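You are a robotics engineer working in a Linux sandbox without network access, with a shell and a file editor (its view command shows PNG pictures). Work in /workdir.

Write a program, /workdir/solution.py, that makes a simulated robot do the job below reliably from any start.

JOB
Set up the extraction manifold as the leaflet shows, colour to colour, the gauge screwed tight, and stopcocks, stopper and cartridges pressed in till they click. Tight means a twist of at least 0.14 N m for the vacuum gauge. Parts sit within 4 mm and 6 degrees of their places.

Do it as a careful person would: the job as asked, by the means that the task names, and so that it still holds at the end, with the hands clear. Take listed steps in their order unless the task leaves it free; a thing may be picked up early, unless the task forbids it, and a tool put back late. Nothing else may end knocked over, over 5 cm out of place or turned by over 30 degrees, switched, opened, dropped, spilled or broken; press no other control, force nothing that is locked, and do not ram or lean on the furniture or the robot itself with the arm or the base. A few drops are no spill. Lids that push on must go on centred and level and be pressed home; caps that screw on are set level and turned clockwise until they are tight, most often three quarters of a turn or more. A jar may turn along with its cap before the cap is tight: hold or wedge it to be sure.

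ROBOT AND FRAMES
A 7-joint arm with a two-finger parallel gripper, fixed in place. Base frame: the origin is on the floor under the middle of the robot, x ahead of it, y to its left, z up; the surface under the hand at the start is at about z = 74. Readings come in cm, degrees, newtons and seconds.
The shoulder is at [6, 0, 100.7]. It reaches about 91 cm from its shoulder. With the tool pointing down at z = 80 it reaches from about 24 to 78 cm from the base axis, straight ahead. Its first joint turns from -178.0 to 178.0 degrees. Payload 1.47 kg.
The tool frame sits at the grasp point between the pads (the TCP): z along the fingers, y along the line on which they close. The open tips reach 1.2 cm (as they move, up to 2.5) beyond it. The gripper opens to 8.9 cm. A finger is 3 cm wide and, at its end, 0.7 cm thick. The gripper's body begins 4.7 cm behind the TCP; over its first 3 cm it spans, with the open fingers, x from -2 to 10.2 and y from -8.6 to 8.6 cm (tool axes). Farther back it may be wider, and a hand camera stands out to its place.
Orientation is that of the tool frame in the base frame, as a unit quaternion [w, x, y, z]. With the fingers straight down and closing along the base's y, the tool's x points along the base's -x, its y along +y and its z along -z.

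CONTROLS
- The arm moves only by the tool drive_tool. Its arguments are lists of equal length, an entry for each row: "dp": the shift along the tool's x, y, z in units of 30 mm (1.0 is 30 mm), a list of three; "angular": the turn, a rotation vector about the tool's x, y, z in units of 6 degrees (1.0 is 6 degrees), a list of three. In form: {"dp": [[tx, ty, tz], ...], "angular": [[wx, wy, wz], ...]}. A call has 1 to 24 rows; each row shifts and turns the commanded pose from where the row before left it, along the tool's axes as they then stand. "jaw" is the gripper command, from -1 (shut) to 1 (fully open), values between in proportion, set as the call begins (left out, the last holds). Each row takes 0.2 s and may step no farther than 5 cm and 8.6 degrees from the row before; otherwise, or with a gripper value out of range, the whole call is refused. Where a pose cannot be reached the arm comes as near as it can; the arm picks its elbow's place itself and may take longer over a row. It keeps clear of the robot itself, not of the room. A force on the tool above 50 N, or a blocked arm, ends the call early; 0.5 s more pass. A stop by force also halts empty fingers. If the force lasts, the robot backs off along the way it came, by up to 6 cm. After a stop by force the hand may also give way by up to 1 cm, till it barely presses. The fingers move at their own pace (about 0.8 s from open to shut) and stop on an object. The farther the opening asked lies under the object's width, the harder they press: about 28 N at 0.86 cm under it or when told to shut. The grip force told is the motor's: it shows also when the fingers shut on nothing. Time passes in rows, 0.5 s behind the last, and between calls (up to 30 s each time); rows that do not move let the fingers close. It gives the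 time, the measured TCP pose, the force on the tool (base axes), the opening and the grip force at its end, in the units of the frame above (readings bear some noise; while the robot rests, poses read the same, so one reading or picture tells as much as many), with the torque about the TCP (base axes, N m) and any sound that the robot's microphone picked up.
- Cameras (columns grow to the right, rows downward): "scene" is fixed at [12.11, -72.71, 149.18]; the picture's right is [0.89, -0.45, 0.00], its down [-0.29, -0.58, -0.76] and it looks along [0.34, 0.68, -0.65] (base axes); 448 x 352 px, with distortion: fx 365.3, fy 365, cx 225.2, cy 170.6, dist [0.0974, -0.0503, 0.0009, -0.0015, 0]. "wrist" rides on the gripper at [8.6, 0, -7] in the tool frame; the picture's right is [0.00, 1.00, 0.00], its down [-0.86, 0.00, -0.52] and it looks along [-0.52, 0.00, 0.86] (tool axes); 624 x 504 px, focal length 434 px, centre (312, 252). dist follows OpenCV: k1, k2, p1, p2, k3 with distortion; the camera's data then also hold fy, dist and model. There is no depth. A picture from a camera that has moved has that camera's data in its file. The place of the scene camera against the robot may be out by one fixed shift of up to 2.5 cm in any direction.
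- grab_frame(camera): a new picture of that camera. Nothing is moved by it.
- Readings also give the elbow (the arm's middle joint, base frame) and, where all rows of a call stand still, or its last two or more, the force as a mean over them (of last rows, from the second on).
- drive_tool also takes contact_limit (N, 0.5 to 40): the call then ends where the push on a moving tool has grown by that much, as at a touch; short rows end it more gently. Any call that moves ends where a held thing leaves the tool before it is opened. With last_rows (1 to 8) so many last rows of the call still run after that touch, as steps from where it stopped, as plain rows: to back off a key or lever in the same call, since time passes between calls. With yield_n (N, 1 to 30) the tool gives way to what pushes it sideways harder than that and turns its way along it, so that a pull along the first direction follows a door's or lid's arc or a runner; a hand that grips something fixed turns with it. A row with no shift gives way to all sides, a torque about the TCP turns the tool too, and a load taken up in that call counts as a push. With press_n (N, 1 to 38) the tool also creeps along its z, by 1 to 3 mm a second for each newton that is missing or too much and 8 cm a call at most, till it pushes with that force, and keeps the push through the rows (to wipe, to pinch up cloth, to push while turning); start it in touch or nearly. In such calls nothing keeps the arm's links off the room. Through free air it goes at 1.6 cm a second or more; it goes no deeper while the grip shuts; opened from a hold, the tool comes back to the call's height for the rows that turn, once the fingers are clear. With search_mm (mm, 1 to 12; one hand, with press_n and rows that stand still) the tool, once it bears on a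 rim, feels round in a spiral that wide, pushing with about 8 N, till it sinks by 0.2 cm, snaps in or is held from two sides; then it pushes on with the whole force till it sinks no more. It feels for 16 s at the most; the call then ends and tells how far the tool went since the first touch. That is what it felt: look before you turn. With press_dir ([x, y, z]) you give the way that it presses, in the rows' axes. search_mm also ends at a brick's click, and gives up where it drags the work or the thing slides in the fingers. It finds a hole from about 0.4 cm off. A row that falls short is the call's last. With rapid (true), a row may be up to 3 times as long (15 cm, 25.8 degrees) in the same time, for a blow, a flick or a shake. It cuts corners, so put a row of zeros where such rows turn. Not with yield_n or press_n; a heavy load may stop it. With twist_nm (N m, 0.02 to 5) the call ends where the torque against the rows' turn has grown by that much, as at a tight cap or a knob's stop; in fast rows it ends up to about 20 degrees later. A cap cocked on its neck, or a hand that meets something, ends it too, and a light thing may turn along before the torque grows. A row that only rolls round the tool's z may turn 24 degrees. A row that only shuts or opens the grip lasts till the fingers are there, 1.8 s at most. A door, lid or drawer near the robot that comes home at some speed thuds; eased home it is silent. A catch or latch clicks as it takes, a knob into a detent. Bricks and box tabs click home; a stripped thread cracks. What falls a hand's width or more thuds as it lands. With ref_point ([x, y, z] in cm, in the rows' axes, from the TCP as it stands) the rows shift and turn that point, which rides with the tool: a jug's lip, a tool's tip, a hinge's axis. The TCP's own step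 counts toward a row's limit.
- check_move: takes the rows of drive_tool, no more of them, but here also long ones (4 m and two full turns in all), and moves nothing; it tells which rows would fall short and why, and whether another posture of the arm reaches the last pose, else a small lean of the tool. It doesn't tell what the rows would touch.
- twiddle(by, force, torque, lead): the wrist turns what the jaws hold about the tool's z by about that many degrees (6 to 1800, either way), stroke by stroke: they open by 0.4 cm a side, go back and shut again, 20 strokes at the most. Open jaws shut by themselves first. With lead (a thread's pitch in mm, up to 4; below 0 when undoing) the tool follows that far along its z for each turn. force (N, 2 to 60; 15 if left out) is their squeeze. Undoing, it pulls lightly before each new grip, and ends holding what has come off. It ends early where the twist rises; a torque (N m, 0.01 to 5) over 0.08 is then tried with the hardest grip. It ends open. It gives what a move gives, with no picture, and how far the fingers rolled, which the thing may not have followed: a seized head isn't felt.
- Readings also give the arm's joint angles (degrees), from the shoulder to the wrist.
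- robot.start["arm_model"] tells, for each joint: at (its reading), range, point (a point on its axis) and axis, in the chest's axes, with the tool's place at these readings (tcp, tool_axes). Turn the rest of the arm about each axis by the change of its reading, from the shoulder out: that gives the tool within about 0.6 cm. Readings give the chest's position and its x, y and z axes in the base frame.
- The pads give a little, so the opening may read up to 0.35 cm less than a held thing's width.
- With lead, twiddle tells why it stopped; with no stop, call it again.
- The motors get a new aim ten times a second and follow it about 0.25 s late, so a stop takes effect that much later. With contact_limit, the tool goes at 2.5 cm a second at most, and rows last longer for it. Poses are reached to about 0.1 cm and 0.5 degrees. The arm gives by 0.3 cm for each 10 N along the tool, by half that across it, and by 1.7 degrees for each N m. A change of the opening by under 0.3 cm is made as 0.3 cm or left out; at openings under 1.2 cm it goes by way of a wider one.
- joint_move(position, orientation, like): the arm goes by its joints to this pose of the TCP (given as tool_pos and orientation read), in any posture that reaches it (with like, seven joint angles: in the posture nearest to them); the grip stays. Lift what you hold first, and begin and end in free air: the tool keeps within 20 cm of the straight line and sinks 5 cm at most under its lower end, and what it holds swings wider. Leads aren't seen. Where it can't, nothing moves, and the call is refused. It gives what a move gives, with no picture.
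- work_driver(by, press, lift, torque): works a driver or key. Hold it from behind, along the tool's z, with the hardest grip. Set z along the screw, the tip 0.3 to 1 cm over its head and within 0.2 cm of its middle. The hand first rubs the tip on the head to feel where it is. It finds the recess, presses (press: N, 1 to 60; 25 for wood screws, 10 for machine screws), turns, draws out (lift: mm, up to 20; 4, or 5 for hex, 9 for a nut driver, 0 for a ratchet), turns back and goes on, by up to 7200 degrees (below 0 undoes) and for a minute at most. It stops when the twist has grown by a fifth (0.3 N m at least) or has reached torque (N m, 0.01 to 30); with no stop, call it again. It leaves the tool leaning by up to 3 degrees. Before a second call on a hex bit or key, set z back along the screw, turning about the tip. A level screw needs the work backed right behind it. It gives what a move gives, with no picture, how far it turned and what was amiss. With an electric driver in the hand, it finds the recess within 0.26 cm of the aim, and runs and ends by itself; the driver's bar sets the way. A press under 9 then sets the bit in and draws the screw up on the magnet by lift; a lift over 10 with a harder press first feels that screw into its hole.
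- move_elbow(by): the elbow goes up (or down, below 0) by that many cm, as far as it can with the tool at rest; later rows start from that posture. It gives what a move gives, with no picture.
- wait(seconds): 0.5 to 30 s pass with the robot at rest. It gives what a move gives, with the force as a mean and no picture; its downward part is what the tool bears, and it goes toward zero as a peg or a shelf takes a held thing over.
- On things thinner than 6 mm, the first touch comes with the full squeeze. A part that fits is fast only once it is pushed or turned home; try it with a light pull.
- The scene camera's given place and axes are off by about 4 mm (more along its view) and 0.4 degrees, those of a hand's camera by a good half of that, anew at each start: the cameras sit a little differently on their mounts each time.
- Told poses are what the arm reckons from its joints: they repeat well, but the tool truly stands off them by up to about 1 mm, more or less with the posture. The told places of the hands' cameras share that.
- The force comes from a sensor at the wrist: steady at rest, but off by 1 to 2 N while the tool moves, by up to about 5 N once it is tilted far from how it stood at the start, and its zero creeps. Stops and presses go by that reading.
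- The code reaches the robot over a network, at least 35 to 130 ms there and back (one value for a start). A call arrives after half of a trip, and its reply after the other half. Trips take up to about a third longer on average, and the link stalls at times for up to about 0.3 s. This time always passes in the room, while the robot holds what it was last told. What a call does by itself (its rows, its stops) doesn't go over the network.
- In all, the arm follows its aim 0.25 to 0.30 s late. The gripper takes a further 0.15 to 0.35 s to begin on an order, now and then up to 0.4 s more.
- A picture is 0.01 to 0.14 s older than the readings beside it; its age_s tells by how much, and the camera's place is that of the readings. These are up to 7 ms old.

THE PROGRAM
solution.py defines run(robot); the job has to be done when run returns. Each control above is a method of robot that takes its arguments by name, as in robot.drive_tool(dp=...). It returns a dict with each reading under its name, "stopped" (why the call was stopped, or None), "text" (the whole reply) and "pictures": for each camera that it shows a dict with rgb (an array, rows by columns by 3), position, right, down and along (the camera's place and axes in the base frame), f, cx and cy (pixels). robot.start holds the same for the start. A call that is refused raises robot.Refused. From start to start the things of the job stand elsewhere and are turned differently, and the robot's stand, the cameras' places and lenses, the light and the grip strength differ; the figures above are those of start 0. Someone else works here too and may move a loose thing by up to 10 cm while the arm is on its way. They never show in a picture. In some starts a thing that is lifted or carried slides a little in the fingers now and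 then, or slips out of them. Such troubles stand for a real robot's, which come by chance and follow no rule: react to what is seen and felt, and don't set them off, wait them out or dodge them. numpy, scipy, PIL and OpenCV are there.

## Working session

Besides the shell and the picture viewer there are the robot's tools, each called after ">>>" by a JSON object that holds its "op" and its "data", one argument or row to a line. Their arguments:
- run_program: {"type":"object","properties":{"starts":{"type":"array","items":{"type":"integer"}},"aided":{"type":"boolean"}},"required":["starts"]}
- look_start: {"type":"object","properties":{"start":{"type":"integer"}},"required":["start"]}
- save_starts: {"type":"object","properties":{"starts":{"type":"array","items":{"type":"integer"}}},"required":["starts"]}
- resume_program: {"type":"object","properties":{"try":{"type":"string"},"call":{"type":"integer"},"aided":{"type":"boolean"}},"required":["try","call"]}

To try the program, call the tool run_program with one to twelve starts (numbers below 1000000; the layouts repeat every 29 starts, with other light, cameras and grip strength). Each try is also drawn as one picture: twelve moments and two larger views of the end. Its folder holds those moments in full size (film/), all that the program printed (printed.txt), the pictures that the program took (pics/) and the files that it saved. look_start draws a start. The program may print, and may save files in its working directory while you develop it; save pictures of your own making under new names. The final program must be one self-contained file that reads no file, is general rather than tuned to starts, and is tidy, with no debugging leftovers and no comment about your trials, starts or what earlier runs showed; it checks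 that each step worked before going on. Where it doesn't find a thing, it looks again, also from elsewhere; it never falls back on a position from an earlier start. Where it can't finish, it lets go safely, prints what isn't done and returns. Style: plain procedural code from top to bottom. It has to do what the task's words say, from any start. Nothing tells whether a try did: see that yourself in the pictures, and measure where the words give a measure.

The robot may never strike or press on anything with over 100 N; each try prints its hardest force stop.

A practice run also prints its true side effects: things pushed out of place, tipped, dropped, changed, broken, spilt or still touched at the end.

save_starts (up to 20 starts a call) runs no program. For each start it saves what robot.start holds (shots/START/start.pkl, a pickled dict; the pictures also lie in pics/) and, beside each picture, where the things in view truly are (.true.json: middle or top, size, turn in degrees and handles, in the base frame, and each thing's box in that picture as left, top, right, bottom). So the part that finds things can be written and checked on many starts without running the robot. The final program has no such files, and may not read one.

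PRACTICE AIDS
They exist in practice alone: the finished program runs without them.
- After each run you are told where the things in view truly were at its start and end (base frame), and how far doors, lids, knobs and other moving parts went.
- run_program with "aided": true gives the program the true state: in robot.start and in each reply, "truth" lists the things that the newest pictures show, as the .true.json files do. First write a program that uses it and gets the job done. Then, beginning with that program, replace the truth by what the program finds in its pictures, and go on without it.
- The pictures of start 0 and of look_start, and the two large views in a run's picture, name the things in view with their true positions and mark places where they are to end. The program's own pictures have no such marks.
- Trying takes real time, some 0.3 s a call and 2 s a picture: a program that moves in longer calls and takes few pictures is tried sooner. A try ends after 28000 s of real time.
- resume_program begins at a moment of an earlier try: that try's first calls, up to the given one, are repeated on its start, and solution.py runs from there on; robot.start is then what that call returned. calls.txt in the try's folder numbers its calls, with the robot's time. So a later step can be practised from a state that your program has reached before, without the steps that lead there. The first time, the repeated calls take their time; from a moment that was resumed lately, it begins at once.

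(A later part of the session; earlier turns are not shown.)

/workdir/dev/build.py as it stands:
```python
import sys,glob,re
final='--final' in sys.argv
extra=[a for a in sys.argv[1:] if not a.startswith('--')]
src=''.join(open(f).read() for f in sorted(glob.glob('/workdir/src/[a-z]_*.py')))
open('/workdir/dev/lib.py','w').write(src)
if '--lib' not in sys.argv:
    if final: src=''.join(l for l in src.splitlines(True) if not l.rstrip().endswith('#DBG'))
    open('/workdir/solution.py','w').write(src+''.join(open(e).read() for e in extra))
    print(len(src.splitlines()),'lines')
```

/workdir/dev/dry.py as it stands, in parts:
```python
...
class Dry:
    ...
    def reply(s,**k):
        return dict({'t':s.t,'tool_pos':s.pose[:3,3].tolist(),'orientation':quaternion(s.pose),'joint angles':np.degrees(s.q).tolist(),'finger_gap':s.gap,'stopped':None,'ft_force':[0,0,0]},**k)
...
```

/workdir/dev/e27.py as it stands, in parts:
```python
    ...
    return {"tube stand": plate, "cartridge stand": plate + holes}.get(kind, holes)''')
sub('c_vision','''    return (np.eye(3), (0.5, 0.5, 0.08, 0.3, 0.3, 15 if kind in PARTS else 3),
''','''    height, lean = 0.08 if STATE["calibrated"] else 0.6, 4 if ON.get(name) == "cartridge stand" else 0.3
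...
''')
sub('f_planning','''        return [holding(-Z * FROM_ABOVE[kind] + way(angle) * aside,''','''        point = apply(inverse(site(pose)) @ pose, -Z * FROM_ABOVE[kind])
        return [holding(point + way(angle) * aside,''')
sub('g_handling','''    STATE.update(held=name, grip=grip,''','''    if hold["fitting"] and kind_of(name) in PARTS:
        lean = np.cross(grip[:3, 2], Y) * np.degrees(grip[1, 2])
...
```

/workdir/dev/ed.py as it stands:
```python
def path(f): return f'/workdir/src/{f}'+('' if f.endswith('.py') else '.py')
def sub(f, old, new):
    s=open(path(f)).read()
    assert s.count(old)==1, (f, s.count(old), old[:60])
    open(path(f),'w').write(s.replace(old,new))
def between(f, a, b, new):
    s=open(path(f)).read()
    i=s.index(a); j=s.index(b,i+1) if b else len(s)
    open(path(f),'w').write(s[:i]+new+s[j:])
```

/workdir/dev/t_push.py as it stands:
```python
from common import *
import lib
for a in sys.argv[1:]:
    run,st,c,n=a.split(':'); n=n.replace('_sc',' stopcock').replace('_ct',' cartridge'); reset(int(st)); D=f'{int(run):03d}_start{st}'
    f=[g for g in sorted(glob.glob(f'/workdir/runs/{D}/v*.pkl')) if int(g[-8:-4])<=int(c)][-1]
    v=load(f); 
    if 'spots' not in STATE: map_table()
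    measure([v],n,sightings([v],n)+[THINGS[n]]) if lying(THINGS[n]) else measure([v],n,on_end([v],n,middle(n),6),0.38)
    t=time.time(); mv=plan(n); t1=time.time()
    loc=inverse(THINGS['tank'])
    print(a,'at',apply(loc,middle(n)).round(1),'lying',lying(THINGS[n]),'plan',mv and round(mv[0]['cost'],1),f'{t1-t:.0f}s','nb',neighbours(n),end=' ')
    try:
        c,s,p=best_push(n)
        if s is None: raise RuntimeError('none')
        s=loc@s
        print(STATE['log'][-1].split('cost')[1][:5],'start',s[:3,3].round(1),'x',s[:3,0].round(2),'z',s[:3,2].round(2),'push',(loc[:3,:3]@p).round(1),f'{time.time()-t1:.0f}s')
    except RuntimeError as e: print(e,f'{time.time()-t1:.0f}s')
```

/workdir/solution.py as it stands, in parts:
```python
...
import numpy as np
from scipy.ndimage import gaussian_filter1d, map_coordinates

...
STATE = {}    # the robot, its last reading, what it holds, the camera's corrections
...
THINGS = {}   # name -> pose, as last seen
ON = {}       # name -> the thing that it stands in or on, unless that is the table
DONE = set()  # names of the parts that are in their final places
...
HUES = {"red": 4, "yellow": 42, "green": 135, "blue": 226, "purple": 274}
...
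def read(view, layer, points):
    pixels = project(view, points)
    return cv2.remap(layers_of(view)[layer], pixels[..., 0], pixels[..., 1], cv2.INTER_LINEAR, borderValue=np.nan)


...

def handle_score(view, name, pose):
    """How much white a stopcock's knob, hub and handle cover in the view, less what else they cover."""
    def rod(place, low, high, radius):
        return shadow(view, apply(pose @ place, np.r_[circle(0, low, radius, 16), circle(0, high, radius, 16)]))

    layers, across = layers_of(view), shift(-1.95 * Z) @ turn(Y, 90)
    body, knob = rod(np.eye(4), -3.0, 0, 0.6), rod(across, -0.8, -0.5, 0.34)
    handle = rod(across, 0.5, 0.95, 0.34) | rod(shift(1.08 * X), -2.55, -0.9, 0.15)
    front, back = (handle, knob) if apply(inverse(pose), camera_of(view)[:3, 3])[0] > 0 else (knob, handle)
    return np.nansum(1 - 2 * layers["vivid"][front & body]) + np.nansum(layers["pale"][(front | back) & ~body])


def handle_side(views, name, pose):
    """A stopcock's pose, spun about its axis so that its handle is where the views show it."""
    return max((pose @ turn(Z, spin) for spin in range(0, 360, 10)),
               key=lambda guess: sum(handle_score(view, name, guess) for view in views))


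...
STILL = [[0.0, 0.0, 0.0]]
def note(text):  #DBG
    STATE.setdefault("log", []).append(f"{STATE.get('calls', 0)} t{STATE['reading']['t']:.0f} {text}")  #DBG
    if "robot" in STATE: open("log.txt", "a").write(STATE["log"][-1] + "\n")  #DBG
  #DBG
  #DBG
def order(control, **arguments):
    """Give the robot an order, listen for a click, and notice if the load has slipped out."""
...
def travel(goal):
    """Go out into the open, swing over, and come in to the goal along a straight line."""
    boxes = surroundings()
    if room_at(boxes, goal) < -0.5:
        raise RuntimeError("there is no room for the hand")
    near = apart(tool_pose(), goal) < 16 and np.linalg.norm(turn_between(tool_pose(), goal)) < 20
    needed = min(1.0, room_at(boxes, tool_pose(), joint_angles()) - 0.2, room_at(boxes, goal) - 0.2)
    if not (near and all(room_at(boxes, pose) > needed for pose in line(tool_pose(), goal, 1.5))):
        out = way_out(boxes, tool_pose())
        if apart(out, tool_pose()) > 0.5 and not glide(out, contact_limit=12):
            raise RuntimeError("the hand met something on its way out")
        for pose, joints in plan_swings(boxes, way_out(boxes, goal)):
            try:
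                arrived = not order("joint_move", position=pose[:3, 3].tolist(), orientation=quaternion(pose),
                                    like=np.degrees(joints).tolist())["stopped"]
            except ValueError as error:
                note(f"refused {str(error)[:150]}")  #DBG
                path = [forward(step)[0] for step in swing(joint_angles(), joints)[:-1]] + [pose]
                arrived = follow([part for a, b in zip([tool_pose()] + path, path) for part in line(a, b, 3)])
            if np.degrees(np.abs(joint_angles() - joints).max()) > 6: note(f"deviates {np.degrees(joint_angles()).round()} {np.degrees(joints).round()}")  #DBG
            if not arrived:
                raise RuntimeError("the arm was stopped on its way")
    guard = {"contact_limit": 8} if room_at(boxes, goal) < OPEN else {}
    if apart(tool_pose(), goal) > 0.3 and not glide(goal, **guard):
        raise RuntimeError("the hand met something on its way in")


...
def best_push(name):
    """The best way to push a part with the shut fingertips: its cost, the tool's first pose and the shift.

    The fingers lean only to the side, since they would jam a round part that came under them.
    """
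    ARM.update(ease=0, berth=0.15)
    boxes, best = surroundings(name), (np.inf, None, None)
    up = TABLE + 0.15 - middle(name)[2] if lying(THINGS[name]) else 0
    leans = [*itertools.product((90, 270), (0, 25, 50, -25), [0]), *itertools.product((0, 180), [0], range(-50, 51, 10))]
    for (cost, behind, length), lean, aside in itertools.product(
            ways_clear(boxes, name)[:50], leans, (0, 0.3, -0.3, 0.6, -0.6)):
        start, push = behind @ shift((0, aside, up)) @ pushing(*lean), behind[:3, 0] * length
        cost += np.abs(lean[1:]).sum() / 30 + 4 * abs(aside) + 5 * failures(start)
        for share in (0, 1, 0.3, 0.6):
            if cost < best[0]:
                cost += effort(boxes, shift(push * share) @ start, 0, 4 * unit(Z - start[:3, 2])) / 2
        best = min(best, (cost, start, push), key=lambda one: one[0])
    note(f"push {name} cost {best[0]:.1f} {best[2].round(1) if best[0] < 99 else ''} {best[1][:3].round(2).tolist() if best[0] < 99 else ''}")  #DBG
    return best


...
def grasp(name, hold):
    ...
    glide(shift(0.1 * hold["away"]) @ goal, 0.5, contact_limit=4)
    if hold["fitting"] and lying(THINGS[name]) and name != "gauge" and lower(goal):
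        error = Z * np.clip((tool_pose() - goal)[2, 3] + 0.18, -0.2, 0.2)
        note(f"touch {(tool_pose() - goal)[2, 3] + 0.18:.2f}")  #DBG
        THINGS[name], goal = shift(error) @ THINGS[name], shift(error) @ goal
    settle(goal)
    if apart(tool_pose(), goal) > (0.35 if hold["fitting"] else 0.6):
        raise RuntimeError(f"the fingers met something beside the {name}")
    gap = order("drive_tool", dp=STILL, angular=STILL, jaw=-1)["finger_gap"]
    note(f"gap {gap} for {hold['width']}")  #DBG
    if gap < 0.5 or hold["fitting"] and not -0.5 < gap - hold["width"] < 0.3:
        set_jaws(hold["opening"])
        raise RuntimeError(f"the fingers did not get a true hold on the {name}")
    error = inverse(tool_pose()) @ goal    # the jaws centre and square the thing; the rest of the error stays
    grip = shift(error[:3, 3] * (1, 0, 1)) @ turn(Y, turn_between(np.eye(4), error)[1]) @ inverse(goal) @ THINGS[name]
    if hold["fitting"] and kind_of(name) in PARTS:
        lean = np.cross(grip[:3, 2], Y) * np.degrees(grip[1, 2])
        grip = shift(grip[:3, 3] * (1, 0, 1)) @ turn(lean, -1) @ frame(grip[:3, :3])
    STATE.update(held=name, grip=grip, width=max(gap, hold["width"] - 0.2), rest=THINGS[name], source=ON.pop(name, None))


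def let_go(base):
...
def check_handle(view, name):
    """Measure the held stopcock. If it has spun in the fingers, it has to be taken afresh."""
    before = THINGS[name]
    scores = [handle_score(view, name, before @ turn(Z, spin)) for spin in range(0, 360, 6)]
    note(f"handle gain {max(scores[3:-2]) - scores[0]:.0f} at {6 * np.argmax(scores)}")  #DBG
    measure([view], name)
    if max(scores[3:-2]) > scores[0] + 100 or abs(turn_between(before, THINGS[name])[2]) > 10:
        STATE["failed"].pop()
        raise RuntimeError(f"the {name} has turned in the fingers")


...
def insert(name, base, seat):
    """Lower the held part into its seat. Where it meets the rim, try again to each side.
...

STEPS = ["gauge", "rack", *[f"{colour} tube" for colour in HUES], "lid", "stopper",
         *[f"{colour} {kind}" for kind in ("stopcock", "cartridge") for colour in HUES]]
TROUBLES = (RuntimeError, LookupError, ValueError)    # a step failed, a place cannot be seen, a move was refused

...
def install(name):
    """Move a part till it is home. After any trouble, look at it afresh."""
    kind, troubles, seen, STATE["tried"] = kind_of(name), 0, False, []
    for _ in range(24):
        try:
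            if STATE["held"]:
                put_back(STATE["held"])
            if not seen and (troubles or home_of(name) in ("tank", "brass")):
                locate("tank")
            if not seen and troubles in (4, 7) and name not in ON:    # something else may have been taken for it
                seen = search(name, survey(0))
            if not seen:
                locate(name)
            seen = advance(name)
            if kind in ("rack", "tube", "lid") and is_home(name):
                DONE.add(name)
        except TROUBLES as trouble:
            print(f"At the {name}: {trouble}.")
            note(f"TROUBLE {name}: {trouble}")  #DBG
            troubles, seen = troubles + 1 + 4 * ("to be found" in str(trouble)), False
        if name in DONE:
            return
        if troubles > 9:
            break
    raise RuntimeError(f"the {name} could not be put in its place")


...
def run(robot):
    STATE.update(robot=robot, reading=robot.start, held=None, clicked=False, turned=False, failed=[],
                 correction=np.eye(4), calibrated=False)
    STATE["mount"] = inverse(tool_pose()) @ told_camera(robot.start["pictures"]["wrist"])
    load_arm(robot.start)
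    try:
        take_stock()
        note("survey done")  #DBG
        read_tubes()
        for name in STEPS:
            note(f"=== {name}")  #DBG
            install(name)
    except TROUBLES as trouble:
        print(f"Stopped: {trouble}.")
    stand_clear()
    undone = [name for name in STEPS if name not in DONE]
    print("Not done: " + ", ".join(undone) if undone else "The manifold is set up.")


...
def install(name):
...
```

```bash
cd /workdir; python - <<'E'
import sys; sys.path.insert(0,'dev')
from ed import *
sub('g_handling','''    gap = order("drive_tool", dp=STILL, angular=STILL, jaw=-1)["finger_gap"]
''','''    reply = order("drive_tool", dp=STILL, angular=STILL, jaw=-1)
    gap = reply["finger_gap"]
''')
sub('g_handling','''    if gap < 0.5 or hold["fitting"]''','''    if reply["stopped"] or gap < 0.5 or hold["fitting"]''')
sub('d_motion','''            except ValueError as error:
                note(f"refused {str(error)[:150]}")  #DBG
''','''            except ValueError:
                note("refused")  #DBG
''')
between('h_steps','STEPS = [','TROUBLES =','''STEPS = [["gauge"], ["rack"], [f"{colour} tube" for colour in HUES], ["lid"],
         ["stopper", *[f"{colour} stopcock" for colour in HUES]], [f"{colour} cartridge" for colour in HUES]]
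''')
sub('h_steps','''        if name in DONE:
            return
        if troubles > 9:
            break
    raise RuntimeError(f"the {name} could not be put in its place")
''','''        if name in DONE or troubles > 9:
            return
''')
sub('h_steps','''"""Move a part till it is home. After any trouble, look at it afresh."""''','''"""Move a part till it is home, or till that has failed too often. After any trouble, look at it afresh."""''')
sub('h_steps','''        for name in STEPS:
            note(f"=== {name}")  #DBG
            install(name)
''','''        for step in STEPS:
            for name in step + step:    # a part that fails gets a second turn when the others are out of its way
                if name not in DONE:
                    note(f"=== {name}")  #DBG
                    install(name)
            if not DONE.issuperset(step):
                break
''')
sub('h_steps','undone = [name for name in STEPS if name not in DONE]','undone = [name for step in STEPS for name in step if name not in DONE]')
E
python dev/build.py --final; python - <<'E'
import ast,re,builtins
s=open('/workdir/solution.py').read()
t=ast.parse(s)
print([ (i+1,len(l)) for i,l in enumerate(s.splitlines()) if len(l)>120])
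print('DBG' in s, 'note(' in s, 'pickle' in s, 'open(' in s, re.findall(r'\n\n\n\n',s), re.findall(r' +\n',s))
defs=[n.name for n in t.body if isinstance(n,ast.FunctionDef)]+[x.id for n in t.body if isinstance(n,ast.Assign) for tg in n.targets for x in ast.walk(tg) if isinstance(x,ast.Name)]
loads=[n.id for n in ast.walk(t) if isinstance(n,ast.Name) and isinstance(n.ctx,ast.Load)]
print('unused',[d for d in defs if d not in loads])
imports=[a.asname or a.name for n in t.body if isinstance(n,(ast.Import,ast.ImportFrom)) for a in n.names]
print('unused imports',[i for i in imports if i not in loads])
for f in t.body:
    if isinstance(f,ast.FunctionDef):
        st={n.id for n in ast.walk(f) if isinstance(n,ast.Name) and isinstance(n.ctx,ast.Store)}|{a.arg for a in ast.walk(f) if isinstance(a,ast.arg)}|{n.name for n in ast.walk(f) if isinstance(n,(ast.FunctionDef,ast.ExceptHandler)) and n is not f and n.name}
        ld={n.id for n in ast.walk(f) if isinstance(n,ast.Name) and isinstance(n.ctx,ast.Load)}
        if st-ld-{'_'}: print(f.name,'unused',st-ld-{'_'})
        und=ld-st-set(defs)-set(imports)-set(dir(builtins))
        if und: print(f.name,'UNDEFINED',und)
print(sorted(set(re.findall(r'STATE\["(\w+)"\]',s))))
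E
sed -n '/the job$/,$p' solution.py
```

```text
2093 lines
[(1684, 121), (1761, 121)]
False False False False ['\n\n\n\n'] []
unused ['run']
unused imports ['map_coordinates']
handle_score unused {'name'}
['calibrated', 'clicked', 'correction', 'failed', 'grip', 'held', 'mount', 'reading', 'rest', 'robot', 'source', 'spots', 'tried', 'turned', 'width']
# ---------------------------------------------------------------- the job

STEPS = [["gauge"], ["rack"], [f"{colour} tube" for colour in HUES], ["lid"],
         ["stopper", *[f"{colour} stopcock" for colour in HUES]], [f"{colour} cartridge" for colour in HUES]]
TROUBLES = (RuntimeError, LookupError, ValueError)    # a step failed, a place cannot be seen, a move was refused


def advance(name):
    """Take a part one move nearer its place: home, to a stand on the way, or to a handier place on the table."""
    misses = sum(apart(old, THINGS[name]) < 6 for old in STATE["failed"])
    if (misses > 1 or not lying(THINGS[name])) and nudge(name):    # one that stands may be upside down: tip it over
        return False
    if is_home(name) and kind_of(name) in ("stopper", "cartridge"):
        push_home(name)
    elif not is_home(name) or kind_of(name) in ("gauge", "stopcock"):
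        move = plan(name)
        if move and is_shaky(move[0]) and nudge(name):
            return False
        if move:
            carry(name, *move)
        elif name == "lid" and bearing(THINGS[name][:3, 3])[1] > 70:
            pull_lid_near()
        else:
            make_room(name)
        return move is not None and move[1] != home_of(name)
    return False


def install(name):
    """Move a part till it is home, or till that has failed too often. After any trouble, look at it afresh."""
    kind, troubles, seen = kind_of(name), 0, False
    STATE.update(tried=[], failed=[])
    for _ in range(24):
        try:
            if STATE["held"]:
                put_back(STATE["held"])
            if not seen and (troubles or home_of(name) in ("tank", "brass")):
                locate("tank")
            if not seen and troubles in (4, 7) and name not in ON:    # something else may have been taken for it
                seen = search(name, survey(0))
            if not seen:
                locate(name)
            seen = advance(name)
            if kind in ("rack", "tube", "lid") and is_home(name):
                DONE.add(name)
        except TROUBLES as trouble:
            print(f"At the {name}: {trouble}.")
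            troubles, seen = troubles + 1 + 4 * ("to be found" in str(trouble)), False
        if name in DONE or troubles > 9:
            return


def stand_clear():
    """Set down what is still held and take the hand away from the work."""
    try:
        if STATE["held"]:
            put_back(STATE["held"])
        overview(bearing(THINGS["tank"][:3, 3])[0] if "tank" in THINGS else 0, False)
    except TROUBLES as trouble:
        print(f"While standing clear: {trouble}.")


def run(robot):
    STATE.update(robot=robot, reading=robot.start, held=None, clicked=False, turned=False,
                 correction=np.eye(4), calibrated=False)
    STATE["mount"] = inverse(tool_pose()) @ told_camera(robot.start["pictures"]["wrist"])
    load_arm(robot.start)
    try:
        take_stock()
        read_tubes()
        for step in STEPS:
            for name in step + step:    # a part that fails gets a second turn when the others are out of its way
                if name not in DONE:
                    install(name)
            if not DONE.issuperset(step):
                break
    except TROUBLES as trouble:
        print(f"Stopped: {trouble}.")
    stand_clear()
    undone = [name for step in STEPS for name in step if name not in DONE]
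    print("Not done: " + ", ".join(undone) if undone else "The manifold is set up.")
```

```bash
cd /workdir; python - <<'E'
import sys; sys.path.insert(0,'dev')
from ed import *
sub('a_base','from scipy.ndimage import gaussian_filter1d, map_coordinates','from scipy.ndimage import gaussian_filter1d')
s=open(path('a_base')).read().rstrip('\n')+'\n'; open(path('a_base'),'w').write(s)
sub('c_vision','def handle_score(view, name, pose):','def handle_score(view, pose):')
sub('c_vision','handle_score(view, name, guess)','handle_score(view, guess)')
sub('g_handling','handle_score(view, name, before','handle_score(view, before')
sub('f_planning','''    leans = [*itertools.product((90, 270), (0, 25, 50, -25), [0]), *itertools.product((0, 180), [0], range(-50, 51, 10))]
''','''    leans = [*itertools.product((90, 270), (0, 25, 50, -25), [0]),
             *itertools.product((0, 180), [0], range(-50, 51, 10))]
''')
sub('g_handling','''    STATE.update(held=name, grip=grip, width=max(gap, hold["width"] - 0.2), rest=THINGS[name], source=ON.pop(name, None))
''','''    STATE.update(held=name, grip=grip, width=max(gap, hold["width"] - 0.2), rest=THINGS[name],
                 source=ON.pop(name, None))
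''')
E
python dev/build.py --final; python - <<'E'
import ast,re
s=open('/workdir/solution.py').read(); ast.parse(s)
print([ (i+1,len(l)) for i,l in enumerate(s.splitlines()) if len(l)>120], re.findall(r'\n\n\n\n',s), re.findall(r'handle_score\(.*',s))
E
rm -rf src_039; cp -r src src_039; cp solution.py src_039/solution_final.txt; grep -n "#" solution.py | grep -v -- "-----" | cut -c1-150 | wc -l; cd dev; python t_push.py 33:118:486:stopper
```

```text
2094 lines
[] [] ['handle_score(view, pose):', 'handle_score(view, guess) for view in views))', 'handle_score(view, before @ turn(Z, spin)) for spin in range(0, 360, 6)]']
40
33:118:486:stopper at [ 9.6 -5.4  0.6] lying True plan 11.3 13s nb []  17.2 start [ 5.9 -7.1  2.5] x [ 1. -0.  0.] z [ 0.    0.64 -0.77] push [10. -0.  0.] 5s
```

```bash
cd /workdir; cmp solution.py src_039/solution_final.txt && grep -c DBG solution.py
```

```text
0
```

>>> {"op": "run_program", "data": {
  "starts": [26,27,28,140,141,145,146,147,148,149,150,151]
}}

```text
start 26: the program ran to its end; ended at 2056 s after 1214 calls; force stops 0; side effects: none; picture: runs/039_start26/film.png
truly, at the start (base frame, cm): collection rack middle [64.0, 42.3, 79.6], turned -50.0 degrees; manifold lid middle [65.1, 17.9, 77.3], turned -90.0 degrees; red collection tube middle [46.1, 39.6, 79.5], turned -106.0 degrees; yellow collection tube middle [48.9, 49.4, 79.5], turned -106.0 degrees; green collection tube middle [45.1, 36.3, 79.5], turned -106.0 degrees; blue collection tube middle [48.0, 46.1, 79.5], turned -106.0 degrees; purple collection tube middle [47.0, 42.9, 79.5], turned -106.0 degrees; red stopcock middle [45.4, -14.7, 74.7], turned -84.0 degrees; red extraction cartridge middle [49.4, -45.4, 74.9], turned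 -110.0 degrees; yellow stopcock middle [33.8, -9.1, 74.5], turned -54.0 degrees; yellow extraction cartridge middle [41.9, -8.4, 74.9], turned -154.0 degrees; green stopcock middle [66.8, 2.4, 74.5], turned 118.0 degrees; green extraction cartridge middle [37.3, -16.5, 74.9], turned 88.0 degrees; blue stopcock middle [75.3, -20.8, 74.5], turned -25.0 degrees; blue extraction cartridge middle [66.2, -8.0, 74.9], turned 114.0 degrees; purple stopcock middle [37.8, -33.9, 74.5], turned 122.0 degrees
truly, at the end (base frame, cm): collection rack middle [52.1, 7.6, 80.4], turned -90.0 degrees; manifold lid middle [52.0, 7.4, 87.3], turned -90.0 degrees; red stopcock middle [51.8, 15.9, 90.1], turned -90.0 degrees; red extraction cartridge middle [51.9, 15.9, 94.9], turned 48.0 degrees; yellow stopcock middle [51.8, 12.9, 90.1], turned -89.0 degrees; yellow extraction cartridge middle [52.0, 12.9, 94.9], turned -106.0 degrees; green stopcock middle [51.8, 9.9, 90.1], turned -91.0 degrees; green extraction cartridge middle [52.0, 10.0, 94.9], turned -61.0 degrees; blue stopcock middle [51.8, 4.9, 90.1], turned -89.0 degrees; blue extraction cartridge middle [52.0, 4.9, 94.9], turned -4.0 degrees; purple stopcock middle [51.8, 1.9, 90.1], turned -90.0 degrees; purple extraction cartridge middle [52.0, 1.9, 94.9], turned -64.0 degrees; blanking stopper middle [52.0, -1.1, 89.6], turned 1.0 degrees; vacuum gauge middle [52.0, -9.7, 83.3], turned -1.0 degrees; vacuum tank middle [52.0, 4.2, 80.4], turned -90.0 degrees; leaflet middle [84.1, 6.3, 87.3], turned -88.0 degrees
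At the rack: the rack was not where it had been.
At the red stopcock: the red stopcock has turned in the fingers.
The manifold is set up.

start 27: the program ran to its end; ended at 2144 s after 1228 calls; force stops 0; side effects: none; picture: runs/039_start27/film.png
truly, at the start (base frame, cm): collection rack middle [42.5, 56.4, 79.6], turned 90.0 degrees; manifold lid middle [65.3, 50.4, 77.3], turned 167.0 degrees; red collection tube middle [32.4, 41.7, 79.5], turned -97.0 degrees; yellow collection tube middle [33.6, 51.8, 79.5], turned -97.0 degrees; green collection tube middle [31.9, 38.3, 79.5], turned -97.0 degrees; blue collection tube middle [33.2, 48.4, 79.5], turned -97.0 degrees; purple collection tube middle [32.8, 45.0, 79.5], turned -97.0 degrees; red stopcock middle [49.8, -34.3, 74.7], turned -46.0 degrees; red extraction cartridge middle [68.3, -29.1, 74.9], turned 32.0 degrees; yellow stopcock middle [65.0, -1.9, 74.5], turned -161.0 degrees; yellow extraction cartridge middle [66.8, -19.1, 74.9], turned 162.0 degrees; green stopcock middle [58.2, -5.0, 74.5], turned -139.0 degrees; green extraction cartridge middle [38.0, 20.1, 74.9], turned -170.0 degrees; blue stopcock middle [39.3, 7.9, 74.5], turned -149.0 degrees; blue extraction cartridge middle [36.4, 1.2, 74.9], turned 178.0 degrees; purple stopcock middle [50.3, -4.7, 74.5], turned 92.0 degrees
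truly, at the end (base frame, cm): collection rack middle [52.0, 17.6, 80.4], turned -90.0 degrees; manifold lid middle [51.9, 17.4, 87.3], turned -90.0 degrees; red stopcock middle [51.7, 25.9, 90.1], turned -90.0 degrees; red extraction cartridge middle [51.9, 25.9, 94.9], turned 96.0 degrees; yellow stopcock middle [51.7, 22.9, 90.1], turned -90.0 degrees; yellow extraction cartridge middle [51.9, 22.9, 94.9], turned -115.0 degrees; green stopcock middle [51.7, 19.9, 90.1], turned -90.0 degrees; green extraction cartridge middle [51.9, 19.9, 94.9], turned -70.0 degrees; blue stopcock middle [51.7, 14.9, 90.1], turned -90.0 degrees; blue extraction cartridge middle [51.8, 14.9, 95.0], turned -62.0 degrees; purple stopcock middle [51.7, 11.9, 90.1], turned -89.0 degrees; purple extraction cartridge middle [51.8, 11.9, 94.9], turned -88.0 degrees; blanking stopper middle [51.9, 8.9, 89.6], turned 32.0 degrees; vacuum gauge middle [52.0, 0.3, 83.3], turned 47.0 degrees; vacuum tank middle [52.0, 14.2, 80.4], turned -90.0 degrees; leaflet middle [83.8, 10.1, 87.3], turned -106.0 degrees
At the stopper: the stopper was not where it had been.
At the stopper: the stopper was not where it had been.
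The manifold is set up.

start 28: the program ran to its end; ended at 2152 s after 1218 calls; force stops 0; side effects: none; picture: runs/039_start28/film.png
truly, at the start (base frame, cm): collection rack middle [50.7, 54.8, 79.6], turned 92.0 degrees; manifold lid middle [62.8, 46.3, 77.3], turned -94.0 degrees; red collection tube middle [37.2, 32.5, 79.5], turned -96.0 degrees; yellow collection tube middle [38.3, 42.6, 79.5], turned -96.0 degrees; green collection tube middle [36.8, 29.1, 79.5], turned -96.0 degrees; blue collection tube middle [37.9, 39.3, 79.5], turned -96.0 degrees; purple collection tube middle [37.6, 35.9, 79.5], turned -96.0 degrees; red stopcock middle [31.2, -6.2, 74.7], turned -69.0 degrees; red extraction cartridge middle [74.4, -19.1, 74.9], turned 95.0 degrees; yellow stopcock middle [32.1, 5.2, 74.5], turned -51.0 degrees; yellow extraction cartridge middle [55.0, -5.8, 74.9], turned 31.0 degrees; green stopcock middle [67.3, -13.3, 74.5], turned -106.0 degrees; green extraction cartridge middle [42.2, 6.9, 74.9], turned 108.0 degrees; blue stopcock middle [54.4, -39.0, 74.7], turned -67.0 degrees; blue extraction cartridge middle [65.3, 9.3, 74.9], turned 43.0 degrees; purple stopcock middle [42.2, -3.0, 74.5], turned 133.0 degrees
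truly, at the end (base frame, cm): collection rack middle [52.0, 17.6, 80.4], turned -90.0 degrees; manifold lid middle [51.9, 17.5, 87.3], turned -90.0 degrees; red collection tube middle [52.0, 26.2, 80.3], turned -89.0 degrees; red stopcock middle [51.7, 26.0, 90.1], turned -90.0 degrees; red extraction cartridge middle [51.9, 26.0, 94.9], turned 55.0 degrees; yellow stopcock middle [51.7, 23.0, 90.1], turned -90.0 degrees; yellow extraction cartridge middle [51.9, 23.0, 94.9], turned -112.0 degrees; green stopcock middle [51.7, 20.0, 90.1], turned -90.0 degrees; green extraction cartridge middle [51.9, 20.0, 94.9], turned -101.0 degrees; blue stopcock middle [51.7, 15.0, 90.1], turned -89.0 degrees; blue extraction cartridge middle [51.9, 15.0, 94.9], turned -9.0 degrees; purple stopcock middle [51.7, 12.0, 90.1], turned -90.0 degrees; purple extraction cartridge middle [51.8, 12.0, 94.9], turned -84.0 degrees; blanking stopper middle [51.9, 9.0, 89.6], turned 16.0 degrees; vacuum gauge middle [52.0, 0.3, 83.3], turned -99.0 degrees; vacuum tank middle [52.0, 14.3, 80.4], turned -90.0 degrees
The manifold is set up.

start 140: the program ran to its end; ended at 2105 s after 1217 calls; force stops 0; side effects: none; picture: runs/039_start140/film.png
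truly, at the start (base frame, cm): collection rack middle [46.2, 41.8, 79.6], turned -93.0 degrees; manifold lid middle [69.5, 46.7, 77.3], turned -142.0 degrees; red collection tube middle [35.9, 34.3, 79.5], turned -75.0 degrees; yellow collection tube middle [33.3, 44.2, 79.5], turned -75.0 degrees; green collection tube middle [36.8, 31.1, 79.5], turned -75.0 degrees; blue collection tube middle [34.2, 40.9, 79.5], turned -75.0 degrees; purple collection tube middle [35.0, 37.6, 79.5], turned -75.0 degrees; red stopcock middle [42.8, 8.8, 74.7], turned -6.0 degrees; red extraction cartridge middle [67.0, -4.2, 74.9], turned 175.0 degrees; yellow stopcock middle [51.0, -30.4, 74.5], turned 117.0 degrees; yellow extraction cartridge middle [27.9, -23.3, 74.8], turned -88.0 degrees; green stopcock middle [39.2, -13.9, 74.5], turned -95.0 degrees; green extraction cartridge middle [52.3, -14.9, 74.9], turned -133.0 degrees; blue stopcock middle [38.0, 3.4, 74.5], turned 83.0 degrees; blue extraction cartridge middle [45.6, -38.3, 74.9], turned 9.0 degrees; purple stopcock middle [73.8, -24.2, 74.5], turned 135.0 degrees
truly, at the end (base frame, cm): collection rack middle [52.1, 12.6, 80.4], turned -90.0 degrees; manifold lid middle [52.0, 12.4, 87.3], turned -90.0 degrees; red stopcock middle [51.8, 20.9, 90.1], turned -91.0 degrees; red extraction cartridge middle [52.0, 20.9, 94.9], turned 2.0 degrees; yellow stopcock middle [51.8, 17.9, 90.1], turned -91.0 degrees; yellow extraction cartridge middle [52.0, 18.0, 95.0], turned -56.0 degrees; green stopcock middle [51.8, 14.9, 90.1], turned -91.0 degrees; green extraction cartridge middle [52.0, 14.9, 94.9], turned -50.0 degrees; blue stopcock middle [51.8, 9.9, 90.1], turned -90.0 degrees; blue extraction cartridge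 middle [52.0, 9.9, 94.9], turned -46.0 degrees; purple stopcock middle [51.7, 6.9, 90.1], turned -91.0 degrees; purple extraction cartridge middle [51.9, 6.9, 94.9], turned -98.0 degrees; blanking stopper middle [51.9, 3.9, 89.6], turned -123.0 degrees; vacuum gauge middle [52.0, -4.7, 83.3], turned 122.0 degrees; vacuum tank middle [52.0, 9.2, 80.4], turned -90.0 degrees; collection tube stand middle [35.0, 37.6, 76.0], turned -75.0 degrees
At the stopper: the fingers did not get a true hold on the stopper.
At the stopper: the stopper was not where it had been.
The manifold is set up.

start 141: the program ran to its end; ended at 2337 s after 1314 calls; force stops 0; side effects: none; picture: runs/039_start141/film.png
truly, at the start (base frame, cm): collection rack middle [47.3, 51.9, 79.6], turned -76.0 degrees; manifold lid middle [68.8, 55.5, 77.3], turned 31.0 degrees; red collection tube middle [33.3, 31.9, 79.5], turned -108.0 degrees; yellow collection tube middle [36.4, 41.6, 79.5], turned -108.0 degrees; green collection tube middle [32.2, 28.7, 79.5], turned -108.0 degrees; blue collection tube middle [35.4, 38.4, 79.5], turned -108.0 degrees; purple collection tube middle [34.3, 35.2, 79.5], turned -108.0 degrees; red stopcock middle [35.4, -28.2, 74.7], turned -180.0 degrees; red extraction cartridge middle [55.4, -37.0, 74.9], turned 28.0 degrees; yellow stopcock middle [52.3, -4.9, 74.5], turned -82.0 degrees; yellow extraction cartridge middle [41.6, 10.5, 74.9], turned -126.0 degrees; green stopcock middle [51.2, -15.0, 74.5], turned -1.0 degrees; green extraction cartridge middle [60.4, 6.8, 74.9], turned -65.0 degrees; blue stopcock middle [32.8, 2.0, 74.5], turned 53.0 degrees; blue extraction cartridge middle [68.3, 17.7, 74.9], turned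 178.0 degrees; purple stopcock middle [54.2, -41.8, 74.5], turned -158.0 degrees
truly, at the end (base frame, cm): collection rack middle [52.1, 17.6, 80.4], turned -90.0 degrees; manifold lid middle [52.1, 17.4, 87.3], turned -90.0 degrees; red stopcock middle [51.8, 25.9, 90.1], turned -89.0 degrees; red extraction cartridge middle [52.0, 25.9, 94.9], turned 14.0 degrees; yellow stopcock middle [51.8, 22.9, 90.1], turned -89.0 degrees; yellow extraction cartridge middle [52.0, 22.9, 94.9], turned -108.0 degrees; green stopcock middle [51.8, 19.9, 90.1], turned -89.0 degrees; green extraction cartridge middle [52.0, 19.9, 94.9], turned -59.0 degrees; blue stopcock middle [51.9, 14.9, 90.1], turned -89.0 degrees; blue extraction cartridge middle [52.1, 14.9, 95.0], turned -120.0 degrees; purple stopcock middle [51.9, 11.9, 90.1], turned -90.0 degrees; purple extraction cartridge middle [52.1, 12.0, 94.9], turned -70.0 degrees; blanking stopper middle [52.1, 8.9, 89.6], turned -5.0 degrees; vacuum gauge middle [52.0, 0.3, 83.3], turned 38.0 degrees; vacuum tank middle [52.0, 14.2, 80.4], turned -90.0 degrees; collection tube stand middle [34.3, 35.2, 76.0], turned -108.0 degrees
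At the rack: the rack was not where it had been.
At the blue cartridge: there is no way to take the blue cartridge.
At the blue cartridge: there is no way to take the blue cartridge.
At the blue cartridge: there is no way to take the blue cartridge.
At the blue cartridge: there is no way to take the blue cartridge.
At the blue cartridge: there is no way to take the blue cartridge.
At the blue cartridge: there is no way to take the blue cartridge.
At the blue cartridge: there is no way to take the blue cartridge.
The manifold is set up.

start 145: the program ran to its end; ended at 2090 s after 1170 calls; force stops 0; side effects: none; picture: runs/039_start145/film.png
truly, at the start (base frame, cm): collection rack middle [51.0, 44.6, 79.6], turned -91.0 degrees; manifold lid middle [71.1, 50.6, 77.3], turned -31.0 degrees; red collection tube middle [39.2, 45.8, 79.5], turned -95.0 degrees; yellow collection tube middle [40.1, 55.9, 79.5], turned -95.0 degrees; green collection tube middle [38.9, 42.4, 79.5], turned -95.0 degrees; blue collection tube middle [39.8, 52.5, 79.5], turned -95.0 degrees; purple collection tube middle [39.5, 49.2, 79.5], turned -95.0 degrees; red stopcock middle [82.5, -18.0, 74.7], turned 9.0 degrees; red extraction cartridge middle [39.9, -37.4, 74.9], turned 130.0 degrees; yellow stopcock middle [36.8, -9.0, 74.5], turned -139.0 degrees; yellow extraction cartridge middle [71.7, 12.3, 74.9], turned -1.0 degrees; green stopcock middle [42.4, -6.8, 74.5], turned -6.0 degrees; green extraction cartridge middle [42.2, 7.0, 74.9], turned -167.0 degrees; blue stopcock middle [65.6, -2.2, 74.5], turned -133.0 degrees; blue extraction cartridge middle [47.9, 15.3, 74.9], turned 104.0 degrees; purple stopcock middle [73.5, -2.4, 74.5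], turned -120.0 degrees
truly, at the end (base frame, cm): collection rack middle [57.0, 17.6, 80.4], turned -90.0 degrees; manifold lid middle [57.0, 17.6, 87.3], turned -90.0 degrees; red stopcock middle [56.8, 26.1, 90.1], turned -89.0 degrees; red extraction cartridge middle [57.0, 26.1, 95.0], turned 50.0 degrees; yellow stopcock middle [56.8, 23.1, 90.1], turned -90.0 degrees; yellow extraction cartridge middle [57.0, 23.1, 94.9], turned -66.0 degrees; green stopcock middle [56.8, 20.1, 90.1], turned -90.0 degrees; green extraction cartridge middle [57.0, 20.1, 94.9], turned -106.0 degrees; blue stopcock middle [56.7, 15.1, 90.1], turned -90.0 degrees; blue extraction cartridge middle [56.9, 15.1, 94.9], turned -11.0 degrees; purple stopcock middle [56.7, 12.1, 90.1], turned -90.0 degrees; purple extraction cartridge middle [56.9, 12.1, 94.9], turned -109.0 degrees; blanking stopper middle [56.9, 9.1, 89.6], turned 33.0 degrees; vacuum gauge middle [57.0, 0.3, 83.3], turned -68.0 degrees; vacuum tank middle [57.0, 14.2, 80.4], turned -90.0 degrees; gauge stand middle [40.5, -15.0, 74.9], turned -90.0 degrees
The red cartridge has been moved.
The manifold is set up.

start 146: the program ran to its end; ended at 2057 s after 1195 calls; force stops 0; side effects: none; picture: runs/039_start146/film.png
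truly, at the start (base frame, cm): collection rack middle [40.6, 31.4, 79.6], turned -93.0 degrees; manifold lid middle [55.9, 32.6, 77.3], turned -107.0 degrees; red collection tube middle [31.7, 27.2, 79.5], turned -88.0 degrees; yellow collection tube middle [31.4, 37.4, 79.5], turned -88.0 degrees; green collection tube middle [31.8, 23.8, 79.5], turned -88.0 degrees; blue collection tube middle [31.5, 34.0, 79.5], turned -88.0 degrees; purple collection tube middle [31.6, 30.6, 79.5], turned -88.0 degrees; red stopcock middle [59.2, 4.2, 74.7], turned -143.0 degrees; red extraction cartridge middle [62.4, -24.3, 74.9], turned 90.0 degrees; yellow stopcock middle [39.6, -3.9, 74.5], turned 2.0 degrees; yellow extraction cartridge middle [71.9, -30.3, 74.9], turned -123.0 degrees; green stopcock middle [33.1, -45.7, 74.5], turned 45.0 degrees; green extraction cartridge middle [23.0, -37.9, 74.8], turned -73.0 degrees; blue stopcock middle [55.5, -8.0, 74.5], turned 15.0 degrees; blue extraction cartridge middle [60.5, -15.9, 74.9], turned -34.0 degrees; purple stopcock middle [26.9, -6.0, 74.5], turned 79.0 degrees
truly, at the end (base frame, cm): collection rack middle [47.1, 2.5, 80.4], turned -90.0 degrees; manifold lid middle [47.0, 2.5, 87.3], turned -90.0 degrees; red stopcock middle [46.9, 11.0, 90.1], turned -92.0 degrees; red extraction cartridge middle [47.1, 11.0, 94.9], turned 41.0 degrees; yellow stopcock middle [46.9, 8.0, 90.1], turned -90.0 degrees; yellow extraction cartridge middle [47.1, 8.0, 94.9], turned -96.0 degrees; green stopcock middle [46.8, 5.0, 90.1], turned -91.0 degrees; green extraction cartridge middle [47.0, 5.0, 94.9], turned -55.0 degrees; blue stopcock middle [46.8, 0.0, 90.1], turned -91.0 degrees; blue extraction cartridge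 middle [47.0, 0.0, 94.9], turned -13.0 degrees; purple stopcock middle [46.8, -3.0, 90.1], turned -91.0 degrees; purple extraction cartridge middle [47.0, -2.9, 94.9], turned -109.0 degrees; blanking stopper middle [47.0, -6.0, 89.6], turned -34.0 degrees; vacuum gauge middle [46.9, -14.7, 83.3], turned -21.0 degrees; vacuum tank middle [47.0, -0.8, 80.4], turned -90.0 degrees; leaflet middle [79.1, 0.1, 87.3], turned -82.0 degrees
At the stopper: the stopper was not where it had been.
The manifold is set up.

start 147: the program ran to its end; ended at 1936 s after 1111 calls; force stops 0; side effects: none; picture: runs/039_start147/film.png
truly, at the start (base frame, cm): collection rack middle [2.6, 72.6, 79.6], turned -22.0 degrees; manifold lid middle [25.5, 72.2, 77.3], turned -44.0 degrees; red collection tube middle [-2.8, 59.8, 79.5], turned -45.0 degrees; yellow collection tube middle [-10.0, 67.1, 79.5], turned -45.0 degrees; green collection tube middle [-0.4, 57.4, 79.5], turned -45.0 degrees; blue collection tube middle [-7.6, 64.6, 79.5], turned -45.0 degrees; purple collection tube middle [-5.2, 62.2, 79.5], turned -45.0 degrees; red stopcock middle [19.4, 40.0, 74.7], turned -124.0 degrees; red extraction cartridge middle [38.5, 59.5, 74.9], turned 52.0 degrees; yellow stopcock middle [46.1, 52.2, 74.5], turned 97.0 degrees; yellow extraction cartridge middle [43.4, 12.3, 74.9], turned -11.0 degrees; green stopcock middle [36.8, 29.4, 74.5], turned 43.0 degrees; green extraction cartridge middle [67.1, 26.7, 74.9], turned 121.0 degrees; blue stopcock middle [54.7, 16.1, 74.7], turned -83.0 degrees; blue extraction cartridge middle [62.1, 40.5, 74.9], turned -2.0 degrees; purple stopcock middle [14.5, 53.8, 74.5], turned 85.0 degrees
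truly, at the end (base frame, cm): collection rack middle [24.5, 56.3, 80.4], turned -45.0 degrees; manifold lid middle [24.4, 56.1, 87.3], turned -45.0 degrees; red stopcock middle [18.3, 62.0, 90.1], turned -45.0 degrees; yellow stopcock middle [20.4, 59.9, 90.1], turned -45.0 degrees; yellow extraction cartridge middle [20.5, 60.0, 94.9], turned -15.0 degrees; green stopcock middle [22.5, 57.7, 90.1], turned -45.0 degrees; green extraction cartridge middle [22.6, 57.9, 94.9], turned -4.0 degrees; blue stopcock middle [26.0, 54.2, 90.1], turned -46.0 degrees; blue extraction cartridge middle [26.1, 54.3, 95.0], turned 8.0 degrees; purple stopcock middle [28.1, 52.1, 90.1], turned -46.0 degrees; purple extraction cartridge middle [28.2, 52.2, 94.9], turned -22.0 degrees; blanking stopper middle [30.4, 50.1, 89.6], turned 31.0 degrees; vacuum gauge middle [36.5, 44.1, 83.3], turned 118.0 degrees; vacuum tank middle [26.7, 53.9, 80.4], turned -45.0 degrees; gauge stand middle [31.5, 25.1, 74.9], turned -68.0 degrees; stopcock stand middle [45.6, 26.5, 74.8], turned -45.0 degrees
The manifold is set up.

start 148: the program ran to its end; ended at 2170 s after 1177 calls; force stops 0; side effects: none; picture: runs/039_start148/film.png
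truly, at the start (base frame, cm): collection rack middle [45.0, 39.4, 79.6], turned -92.0 degrees; manifold lid middle [60.3, 39.6, 77.3], turned -86.0 degrees; red collection tube middle [36.0, 32.9, 79.5], turned -85.0 degrees; yellow collection tube middle [35.2, 43.1, 79.5], turned -85.0 degrees; green collection tube middle [36.3, 29.5, 79.5], turned -85.0 degrees; blue collection tube middle [35.5, 39.7, 79.5], turned -85.0 degrees; purple collection tube middle [35.8, 36.3, 79.5], turned -85.0 degrees; red stopcock middle [64.9, 2.2, 74.7], turned 158.0 degrees; red extraction cartridge middle [70.1, -19.9, 74.9], turned -39.0 degrees; yellow stopcock middle [46.4, -13.7, 74.5], turned 76.0 degrees; yellow extraction cartridge middle [32.7, -40.5, 74.9], turned -47.0 degrees; green stopcock middle [41.7, -23.9, 74.5], turned -16.0 degrees; green extraction cartridge middle [37.4, -16.6, 74.9], turned -128.0 degrees; blue stopcock middle [35.7, 5.8, 74.5], turned -160.0 degrees; blue extraction cartridge middle [62.6, -5.7, 74.9], turned 11.0 degrees; purple stopcock middle [61.4, -14.0, 74.5], turned -13.0 degrees
truly, at the end (base frame, cm): collection rack middle [52.2, 7.6, 80.4], turned -90.0 degrees; manifold lid middle [52.0, 7.4, 87.3], turned -90.0 degrees; red stopcock middle [51.8, 15.9, 90.1], turned -90.0 degrees; red extraction cartridge middle [52.0, 15.9, 94.9], turned 34.0 degrees; yellow stopcock middle [51.8, 12.9, 90.1], turned -91.0 degrees; yellow extraction cartridge middle [52.0, 12.9, 94.9], turned -87.0 degrees; green stopcock middle [51.8, 9.9, 90.1], turned -90.0 degrees; green extraction cartridge middle [52.0, 9.8, 94.9], turned -57.0 degrees; blue stopcock middle [51.8, 4.9, 90.1], turned -89.0 degrees; blue extraction cartridge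 middle [52.0, 4.9, 94.9], turned -77.0 degrees; purple stopcock middle [51.8, 1.9, 90.1], turned -91.0 degrees; purple extraction cartridge middle [52.0, 1.9, 94.9], turned -47.0 degrees; blanking stopper middle [52.0, -1.1, 89.6], turned -62.0 degrees; vacuum gauge middle [52.0, -9.7, 83.3], turned -20.0 degrees; vacuum tank middle [52.0, 4.2, 80.4], turned -90.0 degrees; leaflet middle [80.4, 7.3, 87.3], turned -89.0 degrees
The manifold is set up.

start 149: the program ran to its end; ended at 2078 s after 1168 calls; force stops 0; side effects: none; picture: runs/039_start149/film.png
truly, at the start (base frame, cm): collection rack middle [48.6, 59.0, 79.6], turned -101.0 degrees; manifold lid middle [69.5, 47.3, 77.3], turned -22.0 degrees; red collection tube middle [33.1, 39.5, 79.5], turned -83.0 degrees; yellow collection tube middle [31.9, 49.7, 79.5], turned -83.0 degrees; green collection tube middle [33.5, 36.1, 79.5], turned -83.0 degrees; blue collection tube middle [32.3, 46.3, 79.5], turned -83.0 degrees; purple collection tube middle [32.7, 42.9, 79.5], turned -83.0 degrees; red stopcock middle [41.2, -33.0, 74.7], turned 159.0 degrees; red extraction cartridge middle [68.9, -13.4, 74.9], turned -89.0 degrees; yellow stopcock middle [74.5, -20.2, 74.5], turned 150.0 degrees; yellow extraction cartridge middle [52.1, -11.0, 75.5], turned 54.0 degrees; green stopcock middle [68.0, 15.3, 74.5], turned 10.0 degrees; green extraction cartridge middle [36.1, -9.2, 74.9], turned 37.0 degrees; blue stopcock middle [47.0, -40.7, 74.5], turned 168.0 degrees; blue extraction cartridge middle [34.1, -30.8, 74.9], turned -20.0 degrees; purple extraction cartridge middle [62.6, -8.7, 74.9], turned 137.0 degrees
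truly, at the end (base frame, cm): collection rack middle [52.2, 12.6, 80.4], turned -90.0 degrees; manifold lid middle [52.0, 12.5, 87.3], turned -90.0 degrees; red collection tube middle [52.2, 21.2, 80.3], turned -90.0 degrees; red stopcock middle [51.8, 21.0, 90.1], turned -91.0 degrees; red extraction cartridge middle [52.0, 21.0, 94.9], turned 138.0 degrees; yellow stopcock middle [51.8, 18.0, 90.1], turned -90.0 degrees; yellow extraction cartridge middle [52.0, 18.0, 94.9], turned -93.0 degrees; green stopcock middle [51.8, 15.0, 90.1], turned -90.0 degrees; green extraction cartridge middle [52.0, 14.9, 94.9], turned -66.0 degrees; blue stopcock middle [51.7, 10.0, 90.1], turned -90.0 degrees; blue extraction cartridge middle [51.9, 10.0, 94.9], turned -12.0 degrees; purple stopcock middle [51.7, 7.0, 90.1], turned -91.0 degrees; purple extraction cartridge middle [51.9, 7.0, 94.9], turned -64.0 degrees; blanking stopper middle [51.9, 4.0, 89.6], turned 3.0 degrees; vacuum gauge middle [52.0, -4.7, 83.3], turned -58.0 degrees; vacuum tank middle [52.0, 9.2, 80.4], turned -90.0 degrees
At the blue stopcock: the blue stopcock slipped out of the fingers.
At the red cartridge: the red cartridge slipped out of the fingers.
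The manifold is set up.

start 150: the program ran to its end; ended at 153 s after 133 calls; force stops 0; side effects: none; picture: runs/039_start150/film.png
truly, at the start (base frame, cm): collection rack middle [54.6, 55.8, 79.6], turned -89.0 degrees; manifold lid middle [75.0, 52.3, 77.3], turned 169.0 degrees; red collection tube middle [35.2, 35.8, 79.5], turned -80.0 degrees; yellow collection tube middle [33.4, 45.8, 79.5], turned -80.0 degrees; green collection tube middle [35.8, 32.4, 79.5], turned -80.0 degrees; blue collection tube middle [34.0, 42.5, 79.5], turned -80.0 degrees; purple collection tube middle [34.6, 39.1, 79.5], turned -80.0 degrees; red stopcock middle [40.1, 6.3, 74.7], turned -44.0 degrees; red extraction cartridge middle [65.6, -7.7, 74.9], turned 6.0 degrees; yellow stopcock middle [33.3, -21.4, 74.5], turned -33.0 degrees; yellow extraction cartridge middle [44.8, -27.3, 75.4], turned -63.0 degrees; green stopcock middle [67.8, 19.5, 74.5], turned -41.0 degrees; green extraction cartridge middle [65.3, -16.6, 74.9], turned -108.0 degrees; blue stopcock middle [42.2, -0.4, 74.5], turned -109.0 degrees; blue extraction cartridge middle [60.7, 3.4, 74.9], turned 10.0 degrees; purple stopcock middle [38.5, -20.0, 74.5], turned -50.0 degrees
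truly, at the end (base frame, cm): collection rack middle [54.6, 55.8, 79.6], turned -89.0 degrees; manifold lid middle [75.0, 52.3, 77.3], turned 169.0 degrees; red collection tube middle [35.2, 35.8, 79.5], turned -80.0 degrees; yellow collection tube middle [33.4, 45.8, 79.5], turned -80.0 degrees; green collection tube middle [35.8, 32.4, 79.5], turned -80.0 degrees; blue collection tube middle [34.0, 42.5, 79.5], turned -80.0 degrees; purple collection tube middle [34.6, 39.1, 79.5], turned -80.0 degrees; red stopcock middle [40.1, 6.3, 74.7], turned -44.0 degrees; red extraction cartridge middle [65.6, -7.7, 74.9], turned 6.0 degrees; yellow stopcock middle [33.3, -21.4, 74.5], turned -33.0 degrees; green stopcock middle [67.8, 19.5, 74.5], turned -41.0 degrees; green extraction cartridge middle [65.3, -16.6, 74.9], turned -108.0 degrees; blue stopcock middle [42.2, -0.4, 74.5], turned -109.0 degrees; blue extraction cartridge middle [60.7, 3.4, 74.9], turned 10.0 degrees; purple stopcock middle [38.5, -20.0, 74.5], turned -50.0 degrees; purple extraction cartridge middle [30.8, 1.3, 74.9], turned 35.0 degrees
Stopped: not found: lid.
Not done: gauge, rack, red tube, yellow tube, green tube, blue tube, purple tube, lid, stopper, red stopcock, yellow stopcock, green stopcock, blue stopcock, purple stopcock, red cartridge, yellow cartridge, green cartridge, blue cartridge, purple cartridge

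start 151: the program ran to its end; ended at 2023 s after 1170 calls; force stops 0; side effects: none; picture: runs/039_start151/film.png
truly, at the start (base frame, cm): collection rack middle [6.1, 67.3, 79.6], turned -31.0 degrees; manifold lid middle [15.9, 81.9, 77.3], turned 126.0 degrees; red collection tube middle [0.5, 55.3, 79.5], turned -49.0 degrees; yellow collection tube middle [-6.2, 63.0, 79.5], turned -49.0 degrees; green collection tube middle [2.7, 52.7, 79.5], turned -49.0 degrees; blue collection tube middle [-4.0, 60.4, 79.5], turned -49.0 degrees; purple collection tube middle [-1.7, 57.9, 79.5], turned -49.0 degrees; red stopcock middle [82.9, 30.9, 74.7], turned -23.0 degrees; red extraction cartridge middle [69.2, 15.3, 74.9], turned 100.0 degrees; yellow stopcock middle [35.2, 28.0, 74.5], turned -24.0 degrees; yellow extraction cartridge middle [60.8, 18.6, 74.9], turned 115.0 degrees; green stopcock middle [21.1, 30.9, 74.5], turned 48.0 degrees; green extraction cartridge middle [52.5, 42.6, 74.9], turned 71.0 degrees; blue stopcock middle [43.1, 29.8, 74.7], turned -159.0 degrees; blue extraction cartridge middle [26.2, 38.9, 74.9], turned 73.0 degrees; purple stopcock middle [60.5, 39.3, 74.5], turned 161.0 degrees
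truly, at the end (base frame, cm): collection rack middle [31.5, 49.3, 80.4], turned -45.0 degrees; manifold lid middle [31.6, 49.1, 87.3], turned -45.0 degrees; red stopcock middle [25.5, 55.0, 90.1], turned -46.0 degrees; red extraction cartridge middle [25.6, 55.1, 94.9], turned 146.0 degrees; yellow stopcock middle [27.6, 52.9, 90.1], turned -46.0 degrees; yellow extraction cartridge middle [27.7, 53.1, 94.9], turned -74.0 degrees; green stopcock middle [29.7, 50.8, 90.1], turned -45.0 degrees; green extraction cartridge middle [29.8, 51.0, 94.9], turned -78.0 degrees; blue stopcock middle [33.3, 47.2, 90.1], turned -46.0 degrees; blue extraction cartridge middle [33.4, 47.3, 94.9], turned 9.0 degrees; purple stopcock middle [35.4, 45.1, 90.1], turned -45.0 degrees; purple extraction cartridge middle [35.5, 45.3, 94.9], turned -41.0 degrees; blanking stopper middle [37.6, 43.1, 89.6], turned 53.0 degrees; vacuum gauge middle [43.7, 37.0, 83.3], turned -57.0 degrees; vacuum tank middle [33.8, 46.8, 80.4], turned -45.0 degrees; gauge stand middle [42.8, 14.5, 74.9], turned -45.0 degrees
The manifold is set up.
```

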